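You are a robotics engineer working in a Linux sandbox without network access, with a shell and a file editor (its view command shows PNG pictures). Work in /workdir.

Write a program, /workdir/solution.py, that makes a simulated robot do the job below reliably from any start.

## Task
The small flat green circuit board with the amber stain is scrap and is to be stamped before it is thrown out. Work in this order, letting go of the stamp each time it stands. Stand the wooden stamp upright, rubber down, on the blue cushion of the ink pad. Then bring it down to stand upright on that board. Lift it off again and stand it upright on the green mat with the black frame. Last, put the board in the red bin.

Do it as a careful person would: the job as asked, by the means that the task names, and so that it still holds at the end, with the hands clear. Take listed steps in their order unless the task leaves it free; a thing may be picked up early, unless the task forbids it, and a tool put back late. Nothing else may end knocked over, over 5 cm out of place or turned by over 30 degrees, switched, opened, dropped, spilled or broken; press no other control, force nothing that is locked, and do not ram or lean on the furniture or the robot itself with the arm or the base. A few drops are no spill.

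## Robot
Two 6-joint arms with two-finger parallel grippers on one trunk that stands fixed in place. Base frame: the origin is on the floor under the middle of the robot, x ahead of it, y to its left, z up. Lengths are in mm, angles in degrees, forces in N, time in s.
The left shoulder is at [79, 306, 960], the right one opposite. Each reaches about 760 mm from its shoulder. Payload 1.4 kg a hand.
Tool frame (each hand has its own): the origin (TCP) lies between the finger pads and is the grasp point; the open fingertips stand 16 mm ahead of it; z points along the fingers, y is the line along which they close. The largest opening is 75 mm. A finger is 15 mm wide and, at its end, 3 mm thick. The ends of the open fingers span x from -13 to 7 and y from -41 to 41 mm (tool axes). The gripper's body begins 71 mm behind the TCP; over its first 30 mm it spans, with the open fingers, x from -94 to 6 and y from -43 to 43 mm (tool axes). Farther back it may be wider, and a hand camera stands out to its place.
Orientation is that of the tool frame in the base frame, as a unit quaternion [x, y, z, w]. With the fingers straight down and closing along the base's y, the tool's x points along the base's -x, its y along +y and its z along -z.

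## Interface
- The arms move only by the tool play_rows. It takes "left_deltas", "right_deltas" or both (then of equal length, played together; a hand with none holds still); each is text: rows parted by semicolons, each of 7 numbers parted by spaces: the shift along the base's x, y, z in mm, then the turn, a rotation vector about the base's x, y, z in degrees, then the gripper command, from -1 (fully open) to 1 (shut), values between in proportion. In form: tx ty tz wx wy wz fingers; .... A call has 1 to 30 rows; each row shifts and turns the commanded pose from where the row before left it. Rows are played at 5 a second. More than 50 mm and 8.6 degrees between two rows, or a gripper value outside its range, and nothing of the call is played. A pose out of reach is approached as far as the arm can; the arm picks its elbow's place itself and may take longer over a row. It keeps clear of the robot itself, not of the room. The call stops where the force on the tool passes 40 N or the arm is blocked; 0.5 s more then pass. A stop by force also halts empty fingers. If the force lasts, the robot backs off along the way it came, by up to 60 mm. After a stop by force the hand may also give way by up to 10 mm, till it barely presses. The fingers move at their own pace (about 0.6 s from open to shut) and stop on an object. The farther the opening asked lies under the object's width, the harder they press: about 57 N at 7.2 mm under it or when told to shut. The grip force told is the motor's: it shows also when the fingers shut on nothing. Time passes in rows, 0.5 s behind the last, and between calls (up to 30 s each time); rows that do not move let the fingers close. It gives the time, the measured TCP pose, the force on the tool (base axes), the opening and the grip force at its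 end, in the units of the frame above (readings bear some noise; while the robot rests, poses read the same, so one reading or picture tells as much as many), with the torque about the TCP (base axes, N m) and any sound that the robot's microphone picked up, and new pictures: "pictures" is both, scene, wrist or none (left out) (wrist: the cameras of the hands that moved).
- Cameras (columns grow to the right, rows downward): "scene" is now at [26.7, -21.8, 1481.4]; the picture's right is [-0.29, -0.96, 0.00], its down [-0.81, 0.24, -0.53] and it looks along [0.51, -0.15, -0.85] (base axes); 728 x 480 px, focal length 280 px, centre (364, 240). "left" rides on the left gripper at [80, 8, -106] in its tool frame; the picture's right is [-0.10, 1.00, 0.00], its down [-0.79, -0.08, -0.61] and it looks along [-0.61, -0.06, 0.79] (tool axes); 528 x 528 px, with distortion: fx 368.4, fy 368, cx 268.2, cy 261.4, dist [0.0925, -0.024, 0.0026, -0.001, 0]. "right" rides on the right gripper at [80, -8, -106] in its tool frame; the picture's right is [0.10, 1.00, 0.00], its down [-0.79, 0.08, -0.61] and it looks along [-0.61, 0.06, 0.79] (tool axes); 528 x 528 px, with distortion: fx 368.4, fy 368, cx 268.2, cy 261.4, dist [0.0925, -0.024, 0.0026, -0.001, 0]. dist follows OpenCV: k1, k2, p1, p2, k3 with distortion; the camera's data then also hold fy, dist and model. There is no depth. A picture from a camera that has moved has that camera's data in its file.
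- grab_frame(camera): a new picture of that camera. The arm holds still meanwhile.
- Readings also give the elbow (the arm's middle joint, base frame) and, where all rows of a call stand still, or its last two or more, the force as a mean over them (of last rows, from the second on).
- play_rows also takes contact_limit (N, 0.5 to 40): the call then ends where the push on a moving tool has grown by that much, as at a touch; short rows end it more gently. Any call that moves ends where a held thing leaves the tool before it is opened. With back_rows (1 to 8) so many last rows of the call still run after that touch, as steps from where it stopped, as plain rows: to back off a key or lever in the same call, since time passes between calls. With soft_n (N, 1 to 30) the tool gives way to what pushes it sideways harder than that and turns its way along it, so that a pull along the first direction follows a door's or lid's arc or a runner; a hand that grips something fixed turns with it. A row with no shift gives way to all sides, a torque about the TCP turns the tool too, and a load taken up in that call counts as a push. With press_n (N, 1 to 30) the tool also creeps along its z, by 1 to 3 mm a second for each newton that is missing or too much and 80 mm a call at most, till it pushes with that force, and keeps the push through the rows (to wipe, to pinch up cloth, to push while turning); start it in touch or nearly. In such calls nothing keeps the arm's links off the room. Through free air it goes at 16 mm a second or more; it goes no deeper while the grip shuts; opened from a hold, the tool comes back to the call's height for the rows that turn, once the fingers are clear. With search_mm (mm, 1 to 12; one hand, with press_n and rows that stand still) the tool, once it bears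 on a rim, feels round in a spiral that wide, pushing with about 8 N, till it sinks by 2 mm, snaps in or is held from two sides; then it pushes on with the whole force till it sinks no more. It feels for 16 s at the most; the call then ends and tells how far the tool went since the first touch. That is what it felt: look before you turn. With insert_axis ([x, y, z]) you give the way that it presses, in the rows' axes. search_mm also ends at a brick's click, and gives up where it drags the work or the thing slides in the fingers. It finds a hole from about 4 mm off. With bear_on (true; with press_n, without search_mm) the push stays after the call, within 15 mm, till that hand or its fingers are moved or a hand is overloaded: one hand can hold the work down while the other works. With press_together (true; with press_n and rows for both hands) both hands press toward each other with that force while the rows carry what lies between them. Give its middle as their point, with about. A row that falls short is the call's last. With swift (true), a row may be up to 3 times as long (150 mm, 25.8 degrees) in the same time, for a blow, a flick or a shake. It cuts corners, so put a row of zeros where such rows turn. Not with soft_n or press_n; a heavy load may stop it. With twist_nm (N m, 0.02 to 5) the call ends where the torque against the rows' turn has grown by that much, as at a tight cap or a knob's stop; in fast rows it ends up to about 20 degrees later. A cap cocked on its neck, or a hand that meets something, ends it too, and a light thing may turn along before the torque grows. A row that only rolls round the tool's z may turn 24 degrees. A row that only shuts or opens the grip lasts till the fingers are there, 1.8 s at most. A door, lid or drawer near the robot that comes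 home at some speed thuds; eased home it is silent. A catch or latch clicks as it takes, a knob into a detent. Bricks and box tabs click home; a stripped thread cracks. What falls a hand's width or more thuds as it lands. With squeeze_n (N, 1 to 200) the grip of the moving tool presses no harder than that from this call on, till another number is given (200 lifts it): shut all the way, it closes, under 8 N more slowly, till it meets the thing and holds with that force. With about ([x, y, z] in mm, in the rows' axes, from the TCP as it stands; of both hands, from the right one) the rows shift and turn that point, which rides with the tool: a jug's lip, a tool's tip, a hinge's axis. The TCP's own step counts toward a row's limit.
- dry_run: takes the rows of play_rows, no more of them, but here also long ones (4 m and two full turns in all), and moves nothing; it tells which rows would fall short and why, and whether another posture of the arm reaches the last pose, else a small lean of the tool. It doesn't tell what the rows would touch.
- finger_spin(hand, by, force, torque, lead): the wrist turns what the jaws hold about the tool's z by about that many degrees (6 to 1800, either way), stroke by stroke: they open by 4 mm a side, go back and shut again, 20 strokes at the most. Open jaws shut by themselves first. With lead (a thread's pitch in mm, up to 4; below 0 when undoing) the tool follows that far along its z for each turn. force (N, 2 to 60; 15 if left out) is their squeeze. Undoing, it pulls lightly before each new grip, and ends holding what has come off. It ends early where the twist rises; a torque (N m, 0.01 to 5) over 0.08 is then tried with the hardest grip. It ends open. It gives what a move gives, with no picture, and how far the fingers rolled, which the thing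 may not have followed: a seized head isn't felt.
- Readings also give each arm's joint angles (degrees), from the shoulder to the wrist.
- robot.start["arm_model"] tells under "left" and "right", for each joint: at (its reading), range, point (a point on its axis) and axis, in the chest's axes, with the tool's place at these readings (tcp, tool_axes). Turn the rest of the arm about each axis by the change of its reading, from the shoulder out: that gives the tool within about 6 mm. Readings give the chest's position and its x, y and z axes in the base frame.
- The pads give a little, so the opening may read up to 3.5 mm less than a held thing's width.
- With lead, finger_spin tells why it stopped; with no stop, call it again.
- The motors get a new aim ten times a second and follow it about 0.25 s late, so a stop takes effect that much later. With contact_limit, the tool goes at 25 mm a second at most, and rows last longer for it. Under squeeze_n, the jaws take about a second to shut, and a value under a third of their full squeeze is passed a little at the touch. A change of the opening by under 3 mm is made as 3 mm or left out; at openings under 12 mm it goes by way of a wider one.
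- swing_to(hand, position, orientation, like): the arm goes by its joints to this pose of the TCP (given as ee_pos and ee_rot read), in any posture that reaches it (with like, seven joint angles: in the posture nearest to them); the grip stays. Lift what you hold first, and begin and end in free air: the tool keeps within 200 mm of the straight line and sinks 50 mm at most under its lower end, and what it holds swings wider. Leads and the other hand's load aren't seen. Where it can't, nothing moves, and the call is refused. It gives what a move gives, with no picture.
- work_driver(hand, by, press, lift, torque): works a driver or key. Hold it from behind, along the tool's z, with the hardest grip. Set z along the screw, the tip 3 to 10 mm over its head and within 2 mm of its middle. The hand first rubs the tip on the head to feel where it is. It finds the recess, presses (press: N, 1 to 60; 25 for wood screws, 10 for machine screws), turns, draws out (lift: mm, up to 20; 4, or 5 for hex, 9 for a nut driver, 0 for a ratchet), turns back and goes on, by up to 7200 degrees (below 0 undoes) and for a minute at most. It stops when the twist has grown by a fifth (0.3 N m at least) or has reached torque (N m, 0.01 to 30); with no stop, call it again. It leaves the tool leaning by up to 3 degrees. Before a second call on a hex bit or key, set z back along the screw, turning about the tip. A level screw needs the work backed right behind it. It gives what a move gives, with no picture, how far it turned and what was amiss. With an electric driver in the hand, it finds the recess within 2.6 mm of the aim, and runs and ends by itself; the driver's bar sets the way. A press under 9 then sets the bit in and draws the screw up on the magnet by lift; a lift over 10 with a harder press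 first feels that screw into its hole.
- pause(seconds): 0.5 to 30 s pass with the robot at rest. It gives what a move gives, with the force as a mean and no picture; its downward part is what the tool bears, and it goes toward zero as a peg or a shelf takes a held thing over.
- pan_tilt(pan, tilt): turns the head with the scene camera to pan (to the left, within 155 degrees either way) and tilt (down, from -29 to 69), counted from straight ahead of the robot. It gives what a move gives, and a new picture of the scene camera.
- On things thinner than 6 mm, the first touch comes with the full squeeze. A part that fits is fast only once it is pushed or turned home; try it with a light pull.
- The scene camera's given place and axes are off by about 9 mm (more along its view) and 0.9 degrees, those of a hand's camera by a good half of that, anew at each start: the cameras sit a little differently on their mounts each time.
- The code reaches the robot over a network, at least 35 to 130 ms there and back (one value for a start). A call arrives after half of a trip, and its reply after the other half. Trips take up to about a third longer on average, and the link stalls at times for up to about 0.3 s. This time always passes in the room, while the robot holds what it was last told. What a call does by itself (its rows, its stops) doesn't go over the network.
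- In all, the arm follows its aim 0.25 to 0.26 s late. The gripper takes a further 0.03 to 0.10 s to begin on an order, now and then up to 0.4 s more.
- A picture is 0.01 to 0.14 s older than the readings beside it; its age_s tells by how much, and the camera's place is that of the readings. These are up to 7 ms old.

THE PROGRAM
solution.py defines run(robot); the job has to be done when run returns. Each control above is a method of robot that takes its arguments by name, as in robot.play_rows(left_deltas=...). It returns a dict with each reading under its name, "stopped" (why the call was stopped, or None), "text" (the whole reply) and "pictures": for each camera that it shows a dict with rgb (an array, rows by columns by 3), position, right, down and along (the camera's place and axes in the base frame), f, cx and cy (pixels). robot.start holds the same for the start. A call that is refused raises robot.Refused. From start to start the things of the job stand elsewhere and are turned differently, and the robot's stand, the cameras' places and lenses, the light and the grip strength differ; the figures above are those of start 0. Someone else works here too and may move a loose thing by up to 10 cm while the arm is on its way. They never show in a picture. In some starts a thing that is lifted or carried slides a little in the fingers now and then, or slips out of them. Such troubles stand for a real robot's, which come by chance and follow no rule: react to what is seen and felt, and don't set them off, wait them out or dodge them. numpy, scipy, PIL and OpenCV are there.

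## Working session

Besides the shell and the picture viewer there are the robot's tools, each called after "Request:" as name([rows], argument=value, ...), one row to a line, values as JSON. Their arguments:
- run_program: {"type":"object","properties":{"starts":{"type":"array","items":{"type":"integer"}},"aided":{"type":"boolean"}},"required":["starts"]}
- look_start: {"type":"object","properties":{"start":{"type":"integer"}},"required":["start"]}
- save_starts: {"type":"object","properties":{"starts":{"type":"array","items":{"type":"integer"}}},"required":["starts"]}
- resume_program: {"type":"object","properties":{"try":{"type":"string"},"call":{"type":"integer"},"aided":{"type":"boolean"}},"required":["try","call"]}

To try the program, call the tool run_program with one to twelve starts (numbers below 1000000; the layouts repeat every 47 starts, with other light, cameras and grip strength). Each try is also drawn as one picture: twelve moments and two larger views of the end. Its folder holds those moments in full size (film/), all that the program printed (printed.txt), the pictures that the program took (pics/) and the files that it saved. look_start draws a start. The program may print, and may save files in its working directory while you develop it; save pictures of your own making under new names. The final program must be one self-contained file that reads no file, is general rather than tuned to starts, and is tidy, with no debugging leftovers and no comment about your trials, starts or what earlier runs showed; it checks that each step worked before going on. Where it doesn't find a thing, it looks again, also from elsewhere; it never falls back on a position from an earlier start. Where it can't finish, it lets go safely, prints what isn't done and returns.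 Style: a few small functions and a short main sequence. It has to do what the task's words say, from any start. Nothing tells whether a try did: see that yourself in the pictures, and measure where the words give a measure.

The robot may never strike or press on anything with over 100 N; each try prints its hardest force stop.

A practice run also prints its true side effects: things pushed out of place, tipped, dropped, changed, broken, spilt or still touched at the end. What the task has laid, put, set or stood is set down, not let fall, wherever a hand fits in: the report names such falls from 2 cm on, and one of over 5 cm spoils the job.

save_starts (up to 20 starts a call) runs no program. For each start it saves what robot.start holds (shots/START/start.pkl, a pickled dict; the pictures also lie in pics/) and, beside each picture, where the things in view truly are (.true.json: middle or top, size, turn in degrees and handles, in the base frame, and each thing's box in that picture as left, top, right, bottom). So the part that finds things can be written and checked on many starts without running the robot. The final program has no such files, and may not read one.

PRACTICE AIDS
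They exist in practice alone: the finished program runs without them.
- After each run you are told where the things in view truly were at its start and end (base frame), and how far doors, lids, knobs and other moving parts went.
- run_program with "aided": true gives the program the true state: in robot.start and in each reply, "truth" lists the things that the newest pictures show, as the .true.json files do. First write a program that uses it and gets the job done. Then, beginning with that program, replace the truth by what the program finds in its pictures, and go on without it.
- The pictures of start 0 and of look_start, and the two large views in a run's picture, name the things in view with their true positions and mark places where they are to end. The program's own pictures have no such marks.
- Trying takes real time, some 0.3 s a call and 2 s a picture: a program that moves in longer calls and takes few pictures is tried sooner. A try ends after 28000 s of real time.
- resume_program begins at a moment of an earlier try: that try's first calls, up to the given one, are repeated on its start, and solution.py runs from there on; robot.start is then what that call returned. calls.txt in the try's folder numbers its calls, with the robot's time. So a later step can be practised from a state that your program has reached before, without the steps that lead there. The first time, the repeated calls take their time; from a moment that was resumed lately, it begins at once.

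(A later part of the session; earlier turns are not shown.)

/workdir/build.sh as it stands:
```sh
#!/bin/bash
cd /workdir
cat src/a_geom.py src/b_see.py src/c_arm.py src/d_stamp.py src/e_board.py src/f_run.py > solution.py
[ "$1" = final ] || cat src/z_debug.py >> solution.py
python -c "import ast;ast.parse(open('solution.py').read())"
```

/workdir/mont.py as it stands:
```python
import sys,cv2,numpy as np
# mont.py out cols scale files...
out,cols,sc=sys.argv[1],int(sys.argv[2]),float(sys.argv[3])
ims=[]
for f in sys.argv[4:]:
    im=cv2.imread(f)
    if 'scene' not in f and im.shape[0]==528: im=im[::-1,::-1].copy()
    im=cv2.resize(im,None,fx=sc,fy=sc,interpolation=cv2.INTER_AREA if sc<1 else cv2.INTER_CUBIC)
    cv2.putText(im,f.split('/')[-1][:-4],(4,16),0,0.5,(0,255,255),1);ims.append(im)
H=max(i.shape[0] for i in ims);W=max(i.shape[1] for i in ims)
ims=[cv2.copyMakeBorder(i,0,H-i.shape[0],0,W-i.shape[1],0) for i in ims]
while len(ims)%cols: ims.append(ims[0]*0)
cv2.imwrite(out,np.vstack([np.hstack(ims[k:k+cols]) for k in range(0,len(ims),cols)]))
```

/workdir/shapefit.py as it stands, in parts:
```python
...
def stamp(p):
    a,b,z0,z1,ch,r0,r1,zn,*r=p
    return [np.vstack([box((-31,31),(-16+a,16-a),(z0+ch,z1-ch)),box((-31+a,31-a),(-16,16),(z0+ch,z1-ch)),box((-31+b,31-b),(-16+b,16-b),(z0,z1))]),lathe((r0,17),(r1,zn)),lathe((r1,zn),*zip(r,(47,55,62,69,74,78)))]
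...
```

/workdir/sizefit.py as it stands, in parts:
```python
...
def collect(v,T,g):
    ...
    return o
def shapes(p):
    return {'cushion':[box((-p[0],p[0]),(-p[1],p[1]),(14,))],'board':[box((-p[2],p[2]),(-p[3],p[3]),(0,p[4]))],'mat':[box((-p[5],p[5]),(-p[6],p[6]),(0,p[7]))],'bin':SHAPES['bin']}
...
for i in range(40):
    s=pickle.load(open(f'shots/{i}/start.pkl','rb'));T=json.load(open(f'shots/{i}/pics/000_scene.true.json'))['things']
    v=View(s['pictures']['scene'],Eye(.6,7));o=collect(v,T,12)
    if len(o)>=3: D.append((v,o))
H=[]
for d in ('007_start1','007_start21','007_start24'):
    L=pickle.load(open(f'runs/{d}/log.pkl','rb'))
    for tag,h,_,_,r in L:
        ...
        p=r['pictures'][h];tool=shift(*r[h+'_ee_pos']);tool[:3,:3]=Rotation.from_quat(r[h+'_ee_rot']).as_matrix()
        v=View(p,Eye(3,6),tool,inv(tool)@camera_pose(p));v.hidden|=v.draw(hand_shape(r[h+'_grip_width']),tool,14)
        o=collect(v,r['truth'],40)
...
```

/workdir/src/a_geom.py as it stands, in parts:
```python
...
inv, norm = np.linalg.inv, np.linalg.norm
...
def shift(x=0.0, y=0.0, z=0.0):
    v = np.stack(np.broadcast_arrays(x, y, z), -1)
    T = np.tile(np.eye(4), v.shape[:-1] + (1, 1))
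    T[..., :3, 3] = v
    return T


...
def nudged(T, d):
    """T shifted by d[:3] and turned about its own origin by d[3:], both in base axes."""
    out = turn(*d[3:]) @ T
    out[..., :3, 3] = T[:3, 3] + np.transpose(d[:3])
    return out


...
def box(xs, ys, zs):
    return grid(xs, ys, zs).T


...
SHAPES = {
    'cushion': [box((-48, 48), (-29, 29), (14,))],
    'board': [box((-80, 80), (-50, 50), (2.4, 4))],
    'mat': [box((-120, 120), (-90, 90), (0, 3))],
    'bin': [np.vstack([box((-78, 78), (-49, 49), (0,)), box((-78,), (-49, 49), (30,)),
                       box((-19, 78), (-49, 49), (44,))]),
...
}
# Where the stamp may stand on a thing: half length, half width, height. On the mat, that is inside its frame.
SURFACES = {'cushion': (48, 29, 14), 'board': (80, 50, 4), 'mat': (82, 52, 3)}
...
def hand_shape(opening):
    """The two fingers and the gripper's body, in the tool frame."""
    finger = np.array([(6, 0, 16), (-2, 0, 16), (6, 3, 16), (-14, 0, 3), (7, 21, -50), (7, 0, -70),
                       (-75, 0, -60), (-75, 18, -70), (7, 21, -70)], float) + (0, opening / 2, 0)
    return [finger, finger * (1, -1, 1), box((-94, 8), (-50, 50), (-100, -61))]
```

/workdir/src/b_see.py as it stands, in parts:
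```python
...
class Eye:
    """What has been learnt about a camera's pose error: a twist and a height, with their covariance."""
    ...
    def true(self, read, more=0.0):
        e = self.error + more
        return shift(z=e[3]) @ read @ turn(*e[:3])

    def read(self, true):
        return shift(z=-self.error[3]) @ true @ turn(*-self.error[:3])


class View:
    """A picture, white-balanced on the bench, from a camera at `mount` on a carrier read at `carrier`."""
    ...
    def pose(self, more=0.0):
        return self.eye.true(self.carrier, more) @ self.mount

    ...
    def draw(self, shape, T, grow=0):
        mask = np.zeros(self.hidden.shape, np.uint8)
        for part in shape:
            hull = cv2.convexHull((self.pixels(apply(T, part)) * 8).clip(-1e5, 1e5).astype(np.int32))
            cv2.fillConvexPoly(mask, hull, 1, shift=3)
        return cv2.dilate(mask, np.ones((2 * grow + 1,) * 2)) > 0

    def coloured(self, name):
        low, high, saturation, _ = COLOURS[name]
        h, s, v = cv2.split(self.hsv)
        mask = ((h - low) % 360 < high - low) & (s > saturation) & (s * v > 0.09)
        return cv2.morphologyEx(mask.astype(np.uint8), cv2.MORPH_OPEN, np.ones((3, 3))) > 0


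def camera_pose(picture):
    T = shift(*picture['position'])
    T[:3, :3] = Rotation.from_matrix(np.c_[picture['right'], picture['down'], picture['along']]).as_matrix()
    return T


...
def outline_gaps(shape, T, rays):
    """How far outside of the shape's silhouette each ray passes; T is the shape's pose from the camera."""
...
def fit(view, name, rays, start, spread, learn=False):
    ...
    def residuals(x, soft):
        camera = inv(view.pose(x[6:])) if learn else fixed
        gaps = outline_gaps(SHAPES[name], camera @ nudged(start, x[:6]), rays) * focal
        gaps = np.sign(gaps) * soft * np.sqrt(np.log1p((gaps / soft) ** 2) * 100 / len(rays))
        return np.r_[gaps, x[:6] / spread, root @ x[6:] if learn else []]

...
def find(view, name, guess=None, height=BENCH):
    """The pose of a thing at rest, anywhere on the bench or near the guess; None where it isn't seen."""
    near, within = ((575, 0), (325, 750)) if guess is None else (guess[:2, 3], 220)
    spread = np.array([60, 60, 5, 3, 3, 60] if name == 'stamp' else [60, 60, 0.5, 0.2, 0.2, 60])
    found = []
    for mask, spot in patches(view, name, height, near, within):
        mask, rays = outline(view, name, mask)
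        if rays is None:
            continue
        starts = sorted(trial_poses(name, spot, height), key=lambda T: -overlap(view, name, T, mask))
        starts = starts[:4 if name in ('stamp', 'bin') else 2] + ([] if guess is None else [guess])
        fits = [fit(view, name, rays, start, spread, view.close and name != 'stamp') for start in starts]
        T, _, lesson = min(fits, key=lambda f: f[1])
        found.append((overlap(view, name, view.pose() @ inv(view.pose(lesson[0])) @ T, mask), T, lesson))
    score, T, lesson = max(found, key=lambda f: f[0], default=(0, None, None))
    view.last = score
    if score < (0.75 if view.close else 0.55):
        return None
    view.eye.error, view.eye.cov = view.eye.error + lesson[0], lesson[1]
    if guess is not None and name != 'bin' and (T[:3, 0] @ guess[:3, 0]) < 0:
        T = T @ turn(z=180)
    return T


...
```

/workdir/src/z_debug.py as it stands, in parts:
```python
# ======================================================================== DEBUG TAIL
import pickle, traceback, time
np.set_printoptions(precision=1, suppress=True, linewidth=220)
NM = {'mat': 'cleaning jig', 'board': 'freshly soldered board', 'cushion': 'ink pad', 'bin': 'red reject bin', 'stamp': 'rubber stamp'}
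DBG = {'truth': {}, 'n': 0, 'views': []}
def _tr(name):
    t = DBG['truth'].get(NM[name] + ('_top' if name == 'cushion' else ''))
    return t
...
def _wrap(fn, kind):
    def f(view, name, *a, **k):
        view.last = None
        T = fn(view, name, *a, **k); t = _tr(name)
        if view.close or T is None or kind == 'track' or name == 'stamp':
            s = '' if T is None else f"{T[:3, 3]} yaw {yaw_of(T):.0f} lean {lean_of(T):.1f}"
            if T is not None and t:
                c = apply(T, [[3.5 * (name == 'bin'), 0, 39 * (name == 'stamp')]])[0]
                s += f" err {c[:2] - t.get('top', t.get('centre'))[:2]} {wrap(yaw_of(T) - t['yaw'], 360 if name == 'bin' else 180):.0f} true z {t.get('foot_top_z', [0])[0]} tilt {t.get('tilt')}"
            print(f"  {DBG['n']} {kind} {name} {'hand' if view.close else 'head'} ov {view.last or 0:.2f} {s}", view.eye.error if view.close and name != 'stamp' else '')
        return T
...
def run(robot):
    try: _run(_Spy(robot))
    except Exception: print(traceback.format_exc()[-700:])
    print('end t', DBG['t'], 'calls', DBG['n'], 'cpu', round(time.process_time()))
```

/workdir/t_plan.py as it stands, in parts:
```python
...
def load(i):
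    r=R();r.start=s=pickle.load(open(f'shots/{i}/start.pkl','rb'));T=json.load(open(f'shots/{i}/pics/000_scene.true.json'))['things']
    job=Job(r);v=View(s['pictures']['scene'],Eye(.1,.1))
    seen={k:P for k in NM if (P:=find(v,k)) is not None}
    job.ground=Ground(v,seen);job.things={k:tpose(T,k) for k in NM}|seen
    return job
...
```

```bash
cd /workdir; cat >> src/z_debug.py <<'EOF'
EOF
python - <<'EOF'
s=open('/workdir/src/z_debug.py').read()
s=s.replace("        if view.close or T is None","        DBG['views'].append((DBG['n'], kind, name, view.rgb.clip(0, 1.27).__mul__(200).astype(np.uint8), view.hidden.copy(), view.coloured(name), None if T is None else view.draw(SHAPES[name], T)))\n        if view.close or T is None")
s=s.replace("    print('end t'","""    os.makedirs('dbg', exist_ok=True)
    for k, (n, kind, name, rgb, hid, col, model) in enumerate(DBG['views']):
        im = rgb[..., ::-1].copy()
        for m, c in ((hid, (0, 255, 255)), (col, (255, 0, 255)), (model, (255, 0, 0))):
            if m is not None: cv2.drawContours(im, cv2.findContours(m.astype(np.uint8), cv2.RETR_LIST, 1)[0], -1, c, 1)
        cv2.imwrite(f'dbg/{n:03d}_{name}{k}{"_scene" * (im.shape[0] != 528)}.jpg', im)
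    print('end t'""").replace("import pickle, traceback, time","import pickle, traceback, time, os")
open('/workdir/src/z_debug.py','w').write(s)
EOF
P=runs/011_start0/pics; python mont.py v/a.png 3 0.9 $P/013_left.png $P/018_left.png $P/021_left.png $P/023_left.png $P/026_left.png $P/037_left.png
python - <<'EOF'
import cv2,numpy as np,json
exec(open('/workdir/src/a_geom.py').read()+open('/workdir/src/b_see.py').read())
ims=[]
for n in ('013','021','037'):
    f=f'/workdir/runs/011_start0/pics/{n}_left'
    p=json.load(open(f+'.json'));p['rgb']=cv2.imread(f+'.png')[...,::-1]
    v=View(p,Eye(1,1));m=v.coloured('stamp');h,s,val=cv2.split(v.hsv)
    im=np.dstack([(h/60).clip(0,1),s.clip(0,1),m*1.0])*255
    ims.append(im[::-1,::-1].astype(np.uint8));print(np.percentile(h[m],[2,50,98]),np.percentile(s[m],[2,50,98]))
a=cv2.imread('/workdir/v/a.png');b=cv2.resize(np.hstack(ims),(a.shape[1],a.shape[1]//3));cv2.imwrite('/workdir/v/a.png',np.vstack([a,b]))
EOF
```

```text
[ WARN:0@0.013] global loadsave.cpp:275 findDecoder imread_('runs/011_start0/pics/013_left.png'): can't open/read file: check file path/integrity
Traceback (most recent call last):
  File "/workdir/mont.py", line 7, in <module>
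    if 'scene' not in f and im.shape[0]==528: im=im[::-1,::-1].copy()
                            ^^^^^^^^
AttributeError: 'NoneType' object has no attribute 'shape'
Traceback (most recent call last):
  File "<stdin>", line 6, in <module>
FileNotFoundError: [Errno 2] No such file or directory: '/workdir/runs/011_start0/pics/013_left.json'
```

View /workdir/v/a.png

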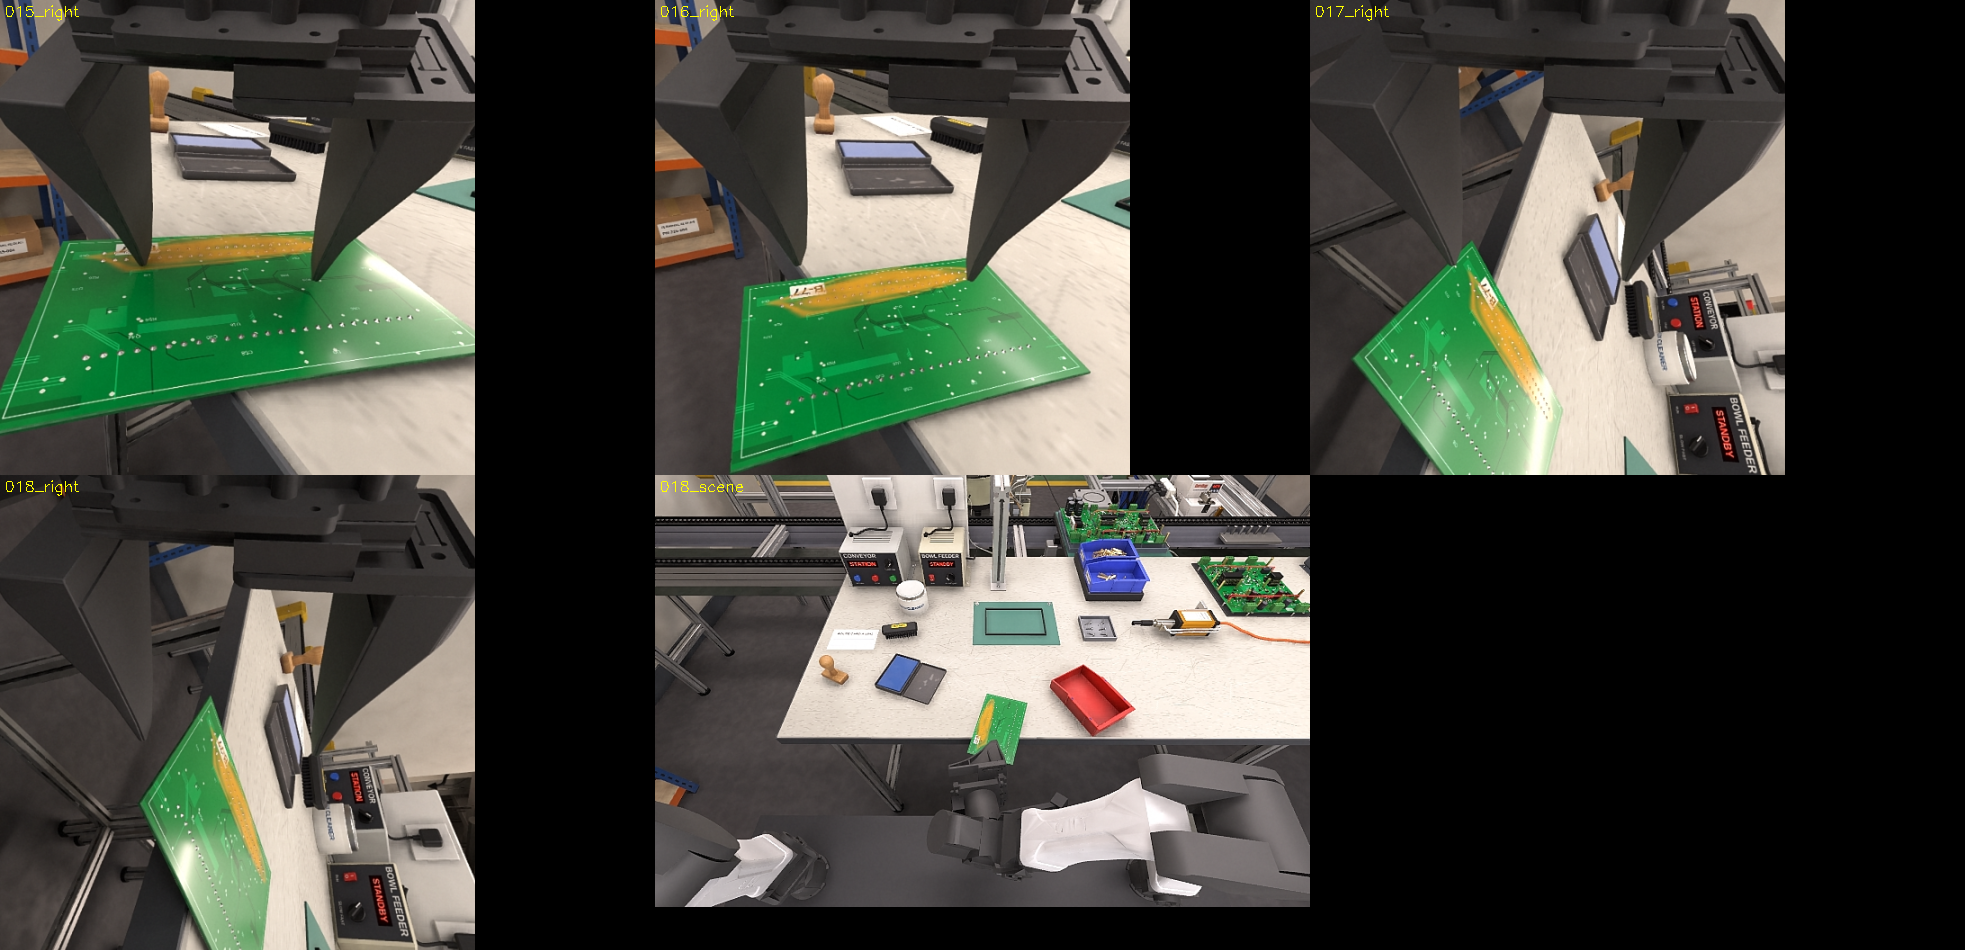

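```bash
cd /workdir; ls runs/011_start0/pics | grep png | tr '\n' ' '
```

```text
000_left.png 000_right.png 000_scene.png 007_scene.png 010_left.png 012_left.png 015_left.png 017_left.png 019_left.png 023_left.png 027_left.png 029_left.png 033_left.png 046_left.png 
```

```bash
cd /workdir; head -12 runs/011_start0/calls.txt | tr '\n' ';'; P=runs/011_start0/pics; python mont.py v/a.png 3 0.8 $P/017_left.png $P/027_left.png $P/046_left.png
python - <<'EOF'
import cv2,numpy as np,json
exec(open('/workdir/src/a_geom.py').read()+open('/workdir/src/b_see.py').read())
ims=[]
for n in ('017','027','046'):
    f=f'/workdir/runs/011_start0/pics/{n}_left'
    p=json.load(open(f+'.json'));p['rgb']=cv2.imread(f+'.png')[...,::-1]
    v=View(p,Eye(1,1));m=v.coloured('stamp');h,s,val=cv2.split(v.hsv)
    im=np.dstack([(h/60).clip(0,1),s.clip(0,1),m*1.0])*255
    ims.append(im[::-1,::-1].astype(np.uint8));print(np.percentile(h[m],[2,50,98]),np.percentile(s[m],[2,50,98]))
a=cv2.imread('/workdir/v/a.png');b=cv2.resize(np.hstack(ims),(a.shape[1],a.shape[1]//3));cv2.imwrite('/workdir/v/a.png',np.vstack([a,b]))
EOF
```

```text
1 2.2 s play_rows;2 6.2 s play_rows;3 8.4 s play_rows;4 12.4 s play_rows;5 13.7 s pan_tilt;6 20.8 s play_rows;7 20.9 s grab_frame;8 23.4 s play_rows;9 23.4 s grab_frame;10 27.4 s play_rows;11 27.4 s grab_frame;12 30.2 s play_rows;[27.0219096  29.18755054 31.21295872] [0.31465019 0.46417852 0.54946095]
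[25.69898777 28.92459488 31.29504086] [0.2853459  0.48882399 0.58734391]
[19.94818054 28.13129997 30.49082153] [0.30156073 0.43289216 0.58668011]
```

View /workdir/v/a.png

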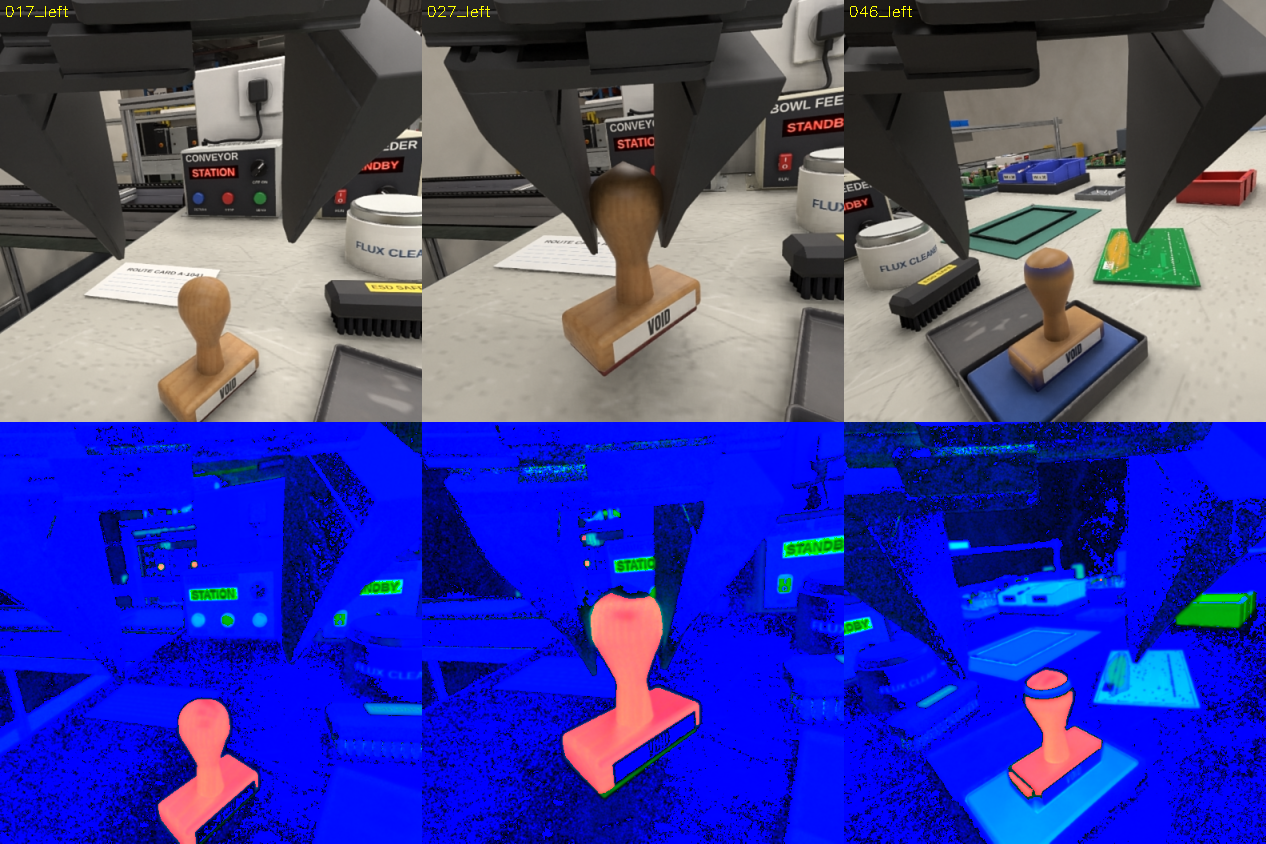

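```bash
cd /workdir; python - <<'EOF'
s=open('src/a_geom.py').read()
s=s.replace("# Where the stamp may stand","# A white label covers most of one long side of the stamp.\nLABEL = box((-26, 26), (16,), (0, 15))\n# Where the stamp may stand")
open('src/a_geom.py','w').write(s)
s=open('src/b_see.py').read()
s=s.replace("""        camera = inv(view.pose(x[6:])) if learn else fixed
        gaps = outline_gaps(SHAPES[name], camera @ nudged(start, x[:6]), rays) * focal
        gaps = np.sign(gaps) * soft * np.sqrt(np.log1p((gaps / soft) ** 2) * 100 / len(rays))
""","""        T = (inv(view.pose(x[6:])) if learn else fixed) @ nudged(start, x[:6])
        gaps = outline_gaps(SHAPES[name], T, rays)
        if name == 'stamp':
            label = outline_gaps([LABEL * (1, np.sign(inv(T)[1, 3]), 1)], T, rays)
            gaps = np.where(abs(label) < -gaps, label, gaps)
        gaps = np.sign(gaps) * soft * np.sqrt(np.log1p((gaps * focal / soft) ** 2) * 100 / len(rays))
""")
s=s.replace("if score < (0.75 if view.close else 0.55):","if score < (0.75 if view.close and name != 'stamp' else 0.55):")
open('src/b_see.py','w').write(s)
s=open('src/z_debug.py').read()
s=s.replace("        view.last = None\n        T = fn(","        view.last = None; e0 = (view.eye.error.copy(), view.eye.cov.copy())\n        T = fn(")
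s=s.replace("        if view.close or T is None","        DBG['log'].append(dict(n=DBG['n'], kind=kind, name=name, args=a, pic=view.pic, carrier=view.carrier, mount=view.mount, close=view.close, hidden=view.hidden.copy(), eye=e0, T=T, truth={k: _tr(k) for k in NM}))\n        if view.close or T is None")
s=s.replace("'views': []}","'views': [], 'log': []}\n_vi = View.__init__\ndef _vinit(s, picture, *a):\n    _vi(s, picture, *a); s.pic = picture\nView.__init__ = _vinit")
s=s.replace("    print('end t'","    pickle.dump(DBG['log'], open('views.pkl', 'wb'))\n    print('end t'")
# keep the long log in a file, print only short lines
s=s.replace("def _tr(name):","_LOGF = open('log.txt', 'w', buffering=1)\n_print = print\ndef print(*a):\n    _print(*a, file=_LOGF)\n    if not str(a[0]).startswith('  '): _print(*a)\ndef _tr(name):")
open('src/z_debug.py','w').write(s)
EOF
./build.sh
```

```text
(no output)
```

Request:
run_program(starts=[0,9,45], aided=true)

```text
start 0: the program ran to its end; ended at 65 s after 38 calls; force stops 0; side effects: none; picture: runs/012_start0/film.png
truly, at the start (base frame, mm): rubber stamp middle [509.0, 148.0, 924.0], turned -29.0 degrees; ink pad top [441.0, 44.0, 899.0], turned -103.0 degrees; freshly soldered board middle [457.0, -162.0, 887.0], turned 110.0 degrees; cleaning jig middle [690.0, -200.0, 889.0], turned -90.0 degrees; red reject bin middle [434.0, -469.0, 907.0], turned 87.0 degrees; route card middle [620.0, 250.0, 886.0], turned -90.0 degrees; grey screw dish middle [660.0, -430.0, 892.0], turned -90.0 degrees; ink pad middle [476.0, 36.0, 893.0], turned -103.0 degrees; hexagon socket middle [655.0, -531.0, 916.0], turned to 0.0 degrees (shut 0.0, open 360.0); driver spindle middle [655.0, -555.0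, 916.0], slid to -0.0 (shut 0.0, open 8.0); antistatic brush middle [597.0, 30.0, 902.0], turned -80.0 degrees
truly, at the end (base frame, mm): rubber stamp middle [445.0, 42.0, 938.0], turned -102.0 degrees; ink pad top [441.0, 44.0, 899.0], turned -103.0 degrees; freshly soldered board middle [457.0, -162.0, 887.0], turned 110.0 degrees; cleaning jig middle [690.0, -200.0, 889.0], turned -90.0 degrees; red reject bin top [434.0, -470.0, 888.0], turned 87.0 degrees; ink pad middle [476.0, 36.0, 893.0], turned -103.0 degrees; antistatic brush middle [597.0, 30.0, 902.0], turned -80.0 degrees; red reject bin middle [434.0, -469.0, 907.0], turned 87.0 degrees; flux cleaner pot middle [717.0, 10.0, 918.0], turned -90.0 degrees; conveyor main switch middle [841.0, 170.0, 975.0], turned to 45.0 degrees (shut -45.0, open 45.0)
truly, parts that move: hexagon socket turns from 0 (shut) to 360 (open) degrees: 0 at the start, 0 to 0 on the way, 0 at the end; driver spindle slides from 0 (shut) to 8 (open) mm: -0 at the start, -0 to -0 on the way, -0 at the end; conveyor main switch turns from -45 (shut) to 45 (open) degrees: 45 at the start, 45 to 45 on the way, 45 at the end; green send button slides from 0 (shut) to 4 (open) mm: -0 at the start, -0 to -0 on the way, -0 at the end; bowl feeder switch turns from -12 (shut) to 12 (open) degrees: -12 at the start, -12 to -12 on the way, -12 at the end; red stop button slides from 0 (shut) to 4 (open) mm: -0 at the start, -0 to -0 on the way, -0 at the end; feed rate dial turns from -45 (shut) to 45 (open) degrees: -45 at the start, -45 to -45 on the way, -45 at the end; blue return button slides from 0 (shut) to 4 (open) mm: -0 at the start, -0 to -0 on the way, -0 at the end
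plan cushion left 0.25 tilt 30
touched at -5.2
Traceback (most recent call last):
  File "solution.py", line 807, in run
    try: _run(_Spy(robot))
         ~~~~^^^^^^^^^^^^^
  File "solution.py", line 755, in run
    stand_stamp(job, name)
    ~~~~~~~~~~~^^^^^^^^^^^
  File "solution.py", line 749, in stand_stamp
    raise Trouble(f'the stamp does not stand upright on the {name}')
<run_path>.Trouble: the stamp does not stand upright on the cushion

end t 64.4 calls 38 cpu 8

start 9: the program ran to its end; ended at 40 s after 20 calls; force stops 0; side effects: none; picture: runs/012_start9/film.png
truly, at the start (base frame, mm): rubber stamp middle [623.0, 206.0, 924.0], turned 48.0 degrees; ink pad top [527.0, 40.0, 899.0], turned -57.0 degrees; freshly soldered board middle [524.0, -199.0, 887.0], turned 83.0 degrees; cleaning jig middle [790.0, -200.0, 889.0], turned -90.0 degrees; red reject bin middle [551.0, -445.0, 907.0], turned -157.0 degrees; ink pad middle [558.0, 60.0, 893.0], turned -57.0 degrees; route card middle [720.0, 250.0, 886.0], turned -90.0 degrees
truly, at the end (base frame, mm): rubber stamp middle [623.0, 206.0, 924.0], turned 48.0 degrees; ink pad top [527.0, 40.0, 899.0], turned -57.0 degrees; freshly soldered board middle [524.0, -199.0, 887.0], turned 83.0 degrees; cleaning jig middle [790.0, -200.0, 889.0], turned -90.0 degrees; red reject bin top [552.0, -444.0, 888.0], turned -157.0 degrees; route card middle [720.0, 250.0, 886.0], turned -90.0 degrees; ink pad middle [558.0, 60.0, 893.0], turned -57.0 degrees; antistatic brush middle [740.0, 95.0, 902.0], turned -80.0 degrees; flux cleaner pot middle [860.0, 75.0, 918.0], turned -90.0 degrees; conveyor main switch middle [941.0, 170.0, 975.0], turned to 45.0 degrees (shut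 -45.0, open 45.0); red stop button middle [946.0, 225.0, 925.0], slid to -0.0 (shut 0.0, open 4.0); green send button middle [946.0, 170.0, 925.0], slid to -0.0 (shut 0.0, open 4.0); red reject bin middle [551.0, -445.0, 907.0], turned -157.0 degrees; feed rate dial middle [941.0, -8.0, 928.0], turned to -45.0 degrees (shut -45.0, open 45.0)
truly, parts that move: conveyor main switch turns from -45 (shut) to 45 (open) degrees: 45 at the start, 45 to 45 on the way, 45 at the end; blue return button slides from 0 (shut) to 4 (open) mm: -0 at the start, -0 to -0 on the way, -0 at the end; red stop button slides from 0 (shut) to 4 (open) mm: -0 at the start, -0 to -0 on the way, -0 at the end; green send button slides from 0 (shut) to 4 (open) mm: -0 at the start, -0 to -0 on the way, -0 at the end; feed rate dial turns from -45 (shut) to 45 (open) degrees: -45 at the start, -45 to -45 on the way, -45 at the end
plan cushion left 0.36 tilt 55
Traceback (most recent call last):
  File "solution.py", line 807, in run
    try: _run(_Spy(robot))
         ~~~~^^^^^^^^^^^^^
  File "solution.py", line 755, in run
    stand_stamp(job, name)
    ~~~~~~~~~~~^^^^^^^^^^^
  File "solution.py", line 745, in stand_stamp
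    held = take_stamp(job, arm, grip)
  File "solution.py", line 695, in take_stamp
    raise Trouble('the stamp is not where it was')
<run_path>.Trouble: the stamp is not where it was

end t 39.6 calls 20 cpu 5

start 45: the program ran to its end; ended at 48 s after 22 calls; force stops 0; side effects: none; picture: runs/012_start45/film.png
truly, at the start (base frame, mm): rubber stamp middle [452.0, 480.0, 924.0], turned -111.0 degrees; ink pad top [553.0, 487.0, 899.0], turned 178.0 degrees; freshly soldered board middle [494.0, 99.0, 887.0], turned 113.0 degrees; cleaning jig middle [790.0, 100.0, 889.0], turned -90.0 degrees; red reject bin top [530.0, -144.0, 888.0], turned 79.0 degrees; red reject bin middle [530.0, -143.0, 907.0], turned 79.0 degrees; ink pad middle [552.0, 451.0, 893.0], turned 178.0 degrees; driver spindle middle [755.0, -255.0, 916.0], slid to -0.0 (shut 0.0, open 8.0)
truly, at the end (base frame, mm): rubber stamp middle [452.0, 480.0, 924.0], turned -111.0 degrees; ink pad top [553.0, 487.0, 899.0], turned 178.0 degrees; freshly soldered board middle [494.0, 99.0, 887.0], turned 113.0 degrees; cleaning jig middle [790.0, 100.0, 889.0], turned -90.0 degrees; red reject bin top [530.0, -144.0, 888.0], turned 79.0 degrees; ink pad middle [552.0, 451.0, 893.0], turned 178.0 degrees; antistatic brush middle [679.0, 330.0, 902.0], turned -80.0 degrees; route card middle [720.0, 550.0, 886.0], turned -90.0 degrees; flux cleaner pot middle [799.0, 310.0, 918.0], turned -90.0 degrees
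truly, parts that move: driver spindle slides from 0 (shut) to 8 (open) mm: -0 at the start, -0 to -0 on the way, -0 at the end
plan cushion left 0.27 tilt 35
Traceback (most recent call last):
  File "solution.py", line 807, in run
    try: _run(_Spy(robot))
         ~~~~^^^^^^^^^^^^^
  File "solution.py", line 755, in run
    stand_stamp(job, name)
    ~~~~~~~~~~~^^^^^^^^^^^
  File "solution.py", line 745, in stand_stamp
    held = take_stamp(job, arm, grip)
  File "solution.py", line 695, in take_stamp
    raise Trouble('the stamp is not where it was')
<run_path>.Trouble: the stamp is not where it was

end t 48.3 calls 22 cpu 9
```

```bash
cd /workdir; for s in 0 9 45; do grep '^  ' runs/012_start$s/log.txt | cut -c1-150; echo; done; python mont.py v/a.png 4 0.75 $(ls runs/012_start0/dbg/*stamp* | tail -4)  $(ls runs/012_start9/dbg/*stamp* | tail -2) $(ls runs/012_start45/dbg/*stamp* | tail -2)
```

```text
  5 find stamp head ov 0.75 [526.4 151.  879.6] yaw 151 lean 2.9 err [15.5  2.4] 0 true z 885.0 tilt 0 
  mount (array([-7.1, -1.8,  6.1]), np.float64(2.5040135161427908), array([162.4, 224. , 377.8, 203. ]))
  11 find cushion hand ov 0.98 [432.1  44.7 885.2] yaw 75 lean 0.1 err [-8.9  0.7] -2 true z 0 tilt None [ 1.3  2.4 -0.5 -4. ]
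  11 find cushion hand ov 0.98 [435.3  49.1 885.4] yaw 76 lean 0.1 err [-5.7  5.1] -1 true z 0 tilt None [ 2.   1.6 -0.7 -6.1]
  11 find cushion hand ov 0.97 [432.8  37.8 884.8] yaw 74 lean 0.3 err [-8.2 -6.2] -3 true z 0 tilt None [ 2.3  2.3  1.7 -4.3]
  13 find stamp hand ov 0.87 [512.  147.2 876.8] yaw 148 lean 0.8 err [ 2.5 -1. ] -3 true z 885.0 tilt 0 
  15 find stamp hand ov 0.84 [512.5 148.1 877.8] yaw 147 lean 0.8 err [ 3.  -0.1] -4 true z 885.0 tilt 0 
  18 find stamp hand ov 0.83 [513.  150.7 878.3] yaw 148 lean 1.1 err [3.3 2.3] -3 true z 885.0 tilt 0 
  21 track stamp hand ov 0.80 [508.3 148.9 899.2] yaw 147 lean 5.6 err [4.5 2.9] -3 true z 903.0 tilt 1 
  23 track stamp hand ov 0.78 [427.7  77.5 941.6] yaw 78 lean 1.0 err [ 4. -4.] -4 true z 944.0 tilt 4 
  23 find cushion hand ov 0.99 [434.3  46.7 885.2] yaw 75 lean 0.1 err [-6.7  2.7] -2 true z 0 tilt None [ 2.2  1.4 -0.5 -6.2]
  26 track stamp hand ov 0.78 [434.   46.9 923.6] yaw 75 lean 0.1 err [ 3.9 -4.1] -2 true z 928.0 tilt 5 
  38 find stamp hand ov 0.65 [448.5  32.8 886.6] yaw 75 lean 2.6 err [ 4.9 -8.1] -3 true z 899.0 tilt 0 
  File "solution.py", line 807, in run
    try: _run(_Spy(robot))
         ~~~~^^^^^^^^^^^^^
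  File "solution.py", line 755, in run
    stand_stamp(job, name)
    ~~~~~~~~~~~^^^^^^^^^^^
  File "solution.py", line 749, in stand_stamp
    raise Trouble(f'the stamp does not stand upright on the {name}')

  5 find stamp head ov 0.70 [645.1 237.9 880.4] yaw 49 lean 3.6 err [20.9 29.8] 1 true z 885.0 tilt 0 
  mount (array([0.1, 1.2, 0.4]), np.float64(0.2718273376937701), array([164.8, 231. , 366.5, 213. ]))
  11 find cushion hand ov 0.97 [520.   43.7 885.1] yaw 123 lean 0.0 err [-7.   3.7] 0 true z 0 tilt None [  0.1  -0.7  -0.1 -11.2]
  11 find cushion hand ov 0.97 [518.8  39.  885.2] yaw 124 lean 0.3 err [-8.2 -1. ] 1 true z 0 tilt None [  0.7  -0.1  -0.6 -10.3]
  11 find cushion hand ov 0.97 [519.2  49.6 884.9] yaw 121 lean 0.3 err [-7.8  9.6] -2 true z 0 tilt None [  1.5  -0.6   1.9 -11.2]
  13 find stamp hand ov 0.95 [625.4 201.5 872.7] yaw 46 lean 1.8 err [ 3.2 -5.4] -2 true z 885.0 tilt 0 
  15 find stamp hand ov 0.88 [627.5 199.3 872.5] yaw 46 lean 4.3 err [ 2.3 -4.8] -2 true z 885.0 tilt 0 
  19 find stamp hand ov 0.00  
  File "solution.py", line 807, in run
    try: _run(_Spy(robot))
         ~~~~^^^^^^^^^^^^^
  File "solution.py", line 755, in run
    stand_stamp(job, name)
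    ~~~~~~~~~~~^^^^^^^^^^^
  File "solution.py", line 745, in stand_stamp
    held = take_stamp(job, arm, grip)
  File "solution.py", line 695, in take_stamp
    raise Trouble('the stamp is not where it was')

  5 find stamp head ov 0.82 [460.9 472.1 874.9] yaw 70 lean 1.8 err [ 8.2 -9. ] 1 true z 885.0 tilt 0 
  mount (array([-10.7,  -2.2,   9.3]), np.float64(2.9398322004201294), array([160.3, 218. , 385. , 198. ]))
  11 find board hand ov 0.95 [496.5  92.2 884.8] yaw 110 lean 0.2 err [ 2.5 -6.8] -3 true z 885.0 tilt 0 [ 1.1  0.8 -0.4  0.1]
  11 find board hand ov 0.98 [498.8  92.4 885.8] yaw 110 lean 0.1 err [ 4.8 -6.6] -3 true z 885.0 tilt 0 [ 1.3  0.6  0.4 -1.4]
  11 find board hand ov 1.00 [495.9  96.6 884.3] yaw 110 lean 0.1 err [ 1.9 -2.4] -3 true z 885.0 tilt 0 [ 1.2  0.6 -0.  -1.1]
  14 find stamp hand ov 0.93 [455.  487.4 883.7] yaw 68 lean 2.7 err [2.8 5.6] -1 true z 885.0 tilt 0 
  16 find stamp hand ov 0.95 [452.7 486.1 883.9] yaw 67 lean 2.9 err [0.1 4.2] -2 true z 885.0 tilt 0 
  21 find stamp hand ov 0.53  
  File "solution.py", line 807, in run
    try: _run(_Spy(robot))
         ~~~~^^^^^^^^^^^^^
  File "solution.py", line 755, in run
    stand_stamp(job, name)
    ~~~~~~~~~~~^^^^^^^^^^^
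  File "solution.py", line 745, in stand_stamp
    held = take_stamp(job, arm, grip)
  File "solution.py", line 695, in take_stamp
    raise Trouble('the stamp is not where it was')
```

View /workdir/v/a.png

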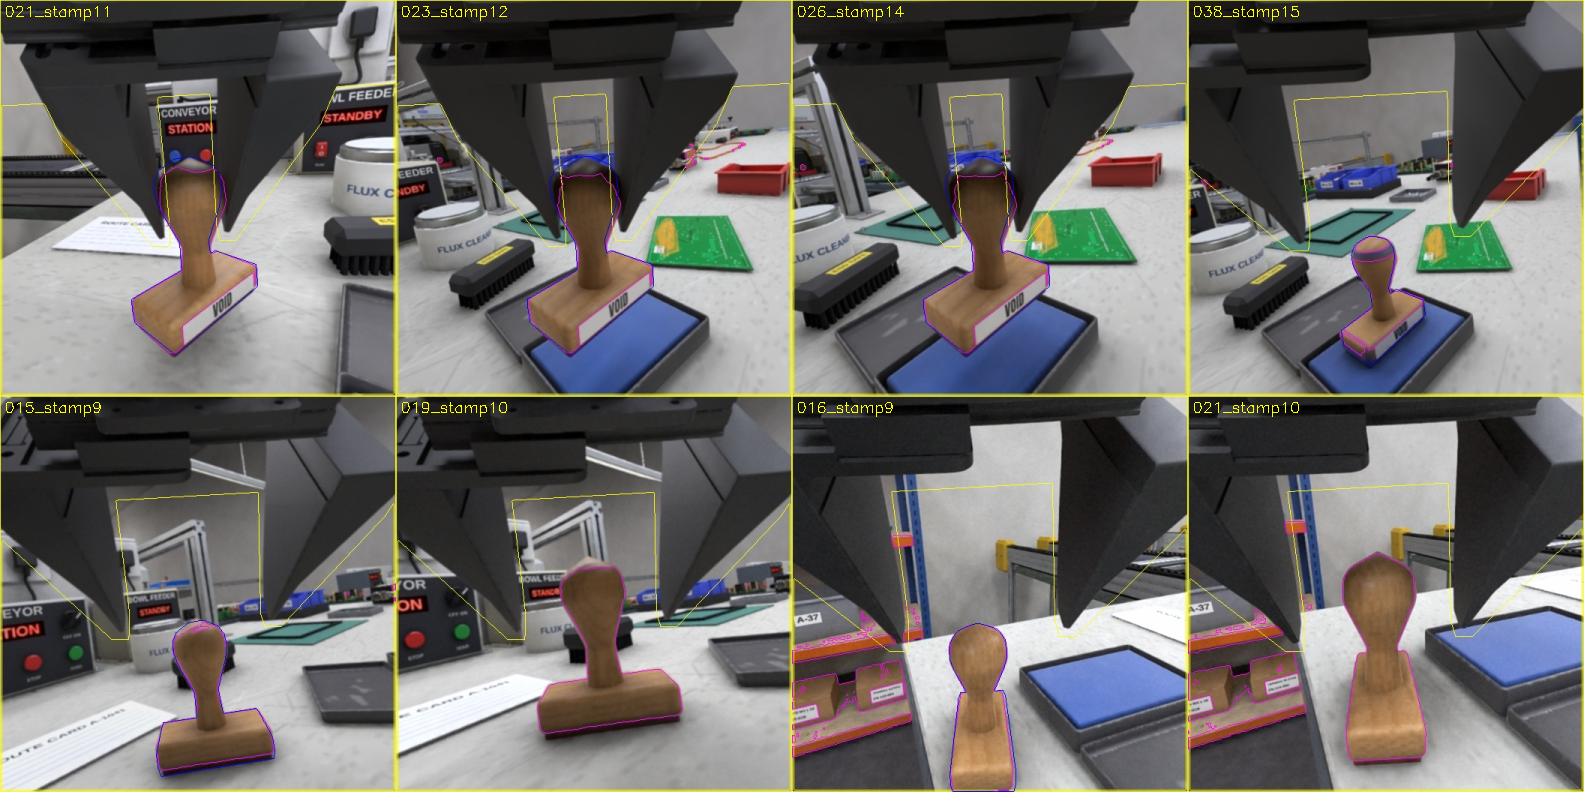

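```bash
cd /workdir; cat > sizefit2.py <<'EOF'
src=open('sizefit.py').read()
exec(src[:src.index('def shapes')])
H=[]
for d in ('007_start1','007_start21','007_start24'):
    L=pickle.load(open(f'runs/{d}/log.pkl','rb'))
    for tag,h,_,_,r in L:
        if not h or h not in r.get('pictures',{}): continue
        p=r['pictures'][h];tool=shift(*r[h+'_ee_pos']);tool[:3,:3]=Rotation.from_quat(r[h+'_ee_rot']).as_matrix()
        v=View(p,Eye(3,6),tool,inv(tool)@camera_pose(p));v.hidden|=v.draw(hand_shape(r[h+'_grip_width']),tool,14)
        o=collect(v,r['truth'],40)
        if 'cushion' in o and len(o)>=2 and norm(o['cushion'][0][:3,3]-v.pose()[:3,3])<330:
            def f(x):
                C=inv(nudged(v.pose(),x[:6]));sh=dict(SHAPES,cushion=[box((-x[6],x[6]),(-x[7],x[7]),(14,))])
                return np.concatenate([outline_gaps(sh[k],C@P,rays)*368 for k,(P,rays) in o.items()]+[x[:6]/[10,10,10,3,3,3]])
            x=np.r_[np.zeros(6),48,29]
            for fs in (20,4,.7): r_=least_squares(f,x,loss='cauchy',f_scale=fs);x=r_.x
            print(d,h[0],list(o),x,np.median(abs(r_.fun)).round(2))
import collections
print(collections.Counter((t['name'],tuple(t['size']),t.get('top',[0,0,0])[2]) for i in range(47) for t in json.load(open(f'shots/{i}/pics/000_scene.true.json'))['things'] if t['name'] in ('ink pad','rubber stamp','freshly soldered board','red reject bin')))
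EOF
python sizefit2.py; ls runs/012_start9/dbg | head; python mont.py v/a.png 3 1 $(ls runs/012_start9/dbg/011*)
```

```text
007_start1 l ['mat', 'board', 'cushion', 'bin'] [ 2.44 -3.68 -0.12 -0.05 -1.14  0.04 49.81 31.05] 0.4
007_start21 l ['board', 'cushion'] [ -8.29  -7.22 -28.45  -3.79  -0.9    2.02  46.89  27.72] 0.24
007_start21 l ['board', 'cushion'] [-9.07 -8.37 -5.53 -0.79 -1.14  1.37 49.52 32.07] 0.21
007_start21 l ['board', 'cushion'] [-17.37  -6.37   6.75  -0.01  -0.1    1.5   50.69  32.74] 0.25
007_start21 l ['board', 'cushion', 'bin'] [-12.77  -9.09  -2.88  -1.21  -0.39   0.63  50.09  32.17] 0.29
007_start21 l ['board', 'cushion', 'bin'] [-9.41  1.77  1.9  -0.97 -0.57  0.61 50.26 31.33] 0.26
007_start21 l ['board', 'cushion', 'bin'] [-13.16   4.19   0.86  -1.11  -0.22  -0.03  55.22  31.74] 0.21
007_start21 l ['board', 'cushion', 'bin'] [-10.4   -4.73  -6.65  -0.9    0.19   0.47  48.52  31.76] 0.25
007_start21 r ['board', 'cushion', 'bin'] [-1.77  2.61  0.69  0.22 -1.24 -2.02 50.94 31.82] 0.24
007_start21 r ['board', 'cushion', 'bin'] [-1.44  1.56  0.44  0.23 -1.93 -2.08 49.21 31.75] 0.28
007_start21 r ['board', 'cushion', 'bin'] [-4.43  1.07  0.24  1.33 -1.93 -1.41 48.97 31.67] 0.28
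007_start21 r ['mat', 'board', 'cushion'] [-1.81 -0.13  5.73  0.38  0.41 -1.53 50.8  31.07] 0.12
007_start21 r ['board', 'cushion'] [-2.8   4.53  1.95  0.56 -0.75 -1.8  49.55 30.32] 0.1
007_start21 r ['mat', 'board', 'cushion'] [-3.49 -3.97  5.28  1.01  0.77 -0.44 51.36 30.48] 0.11
007_start24 l ['board', 'cushion'] [-3.44 -3.25 -1.44  0.95 -0.38  1.61 48.98 29.92] 0.2
007_start24 l ['mat', 'board', 'cushion'] [-2.77  0.89  2.32  1.38 -0.63  0.99 49.96 31.1 ] 0.51
007_start24 l ['board', 'cushion'] [-10.43   4.12   7.76   1.75   0.23   2.26  50.46  31.8 ] 0.2
007_start24 l ['board', 'cushion', 'bin'] [-12.72   3.56   4.28   1.37  -0.52   2.46  51.05  32.44] 0.29
007_start24 r ['board', 'cushion'] [-13.3   -9.04   0.38  -1.01  -1.2    2.79  50.25  32.  ] 0.18
007_start24 r ['mat', 'cushion'] [  4.67 -13.25   6.02  -2.12  -1.42   2.19  51.17  31.14] 0.12
007_start24 r ['board', 'cushion'] [ -4.   -13.36   6.34  -2.52  -0.28   2.13  50.23  29.95] 0.07
007_start24 r ['mat', 'cushion'] [  3.85 -12.8    2.79  -2.43  -1.81   1.53  50.91  30.44] 0.11
Counter({('rubber stamp', (62.0, 32.0, 78.0), 0): 47, ('ink pad', (96.0, 58.0), 899.0): 47, ('freshly soldered board', (160.0, 100.0, 5.0), 0): 47, ('red reject bin', (163.0, 106.0, 44.0), 0): 47, ('ink pad', (110.0, 144.0, 16.0), 0): 47, ('red reject bin', (144.0, 88.0), 888.0): 35})
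005_bin3_scene.jpg
005_board1_scene.jpg
005_cushion0_scene.jpg
005_mat2_scene.jpg
005_stamp4_scene.jpg
011_cushion5.jpg
011_cushion6.jpg
011_cushion7.jpg
013_stamp8.jpg
015_stamp9.jpg
```

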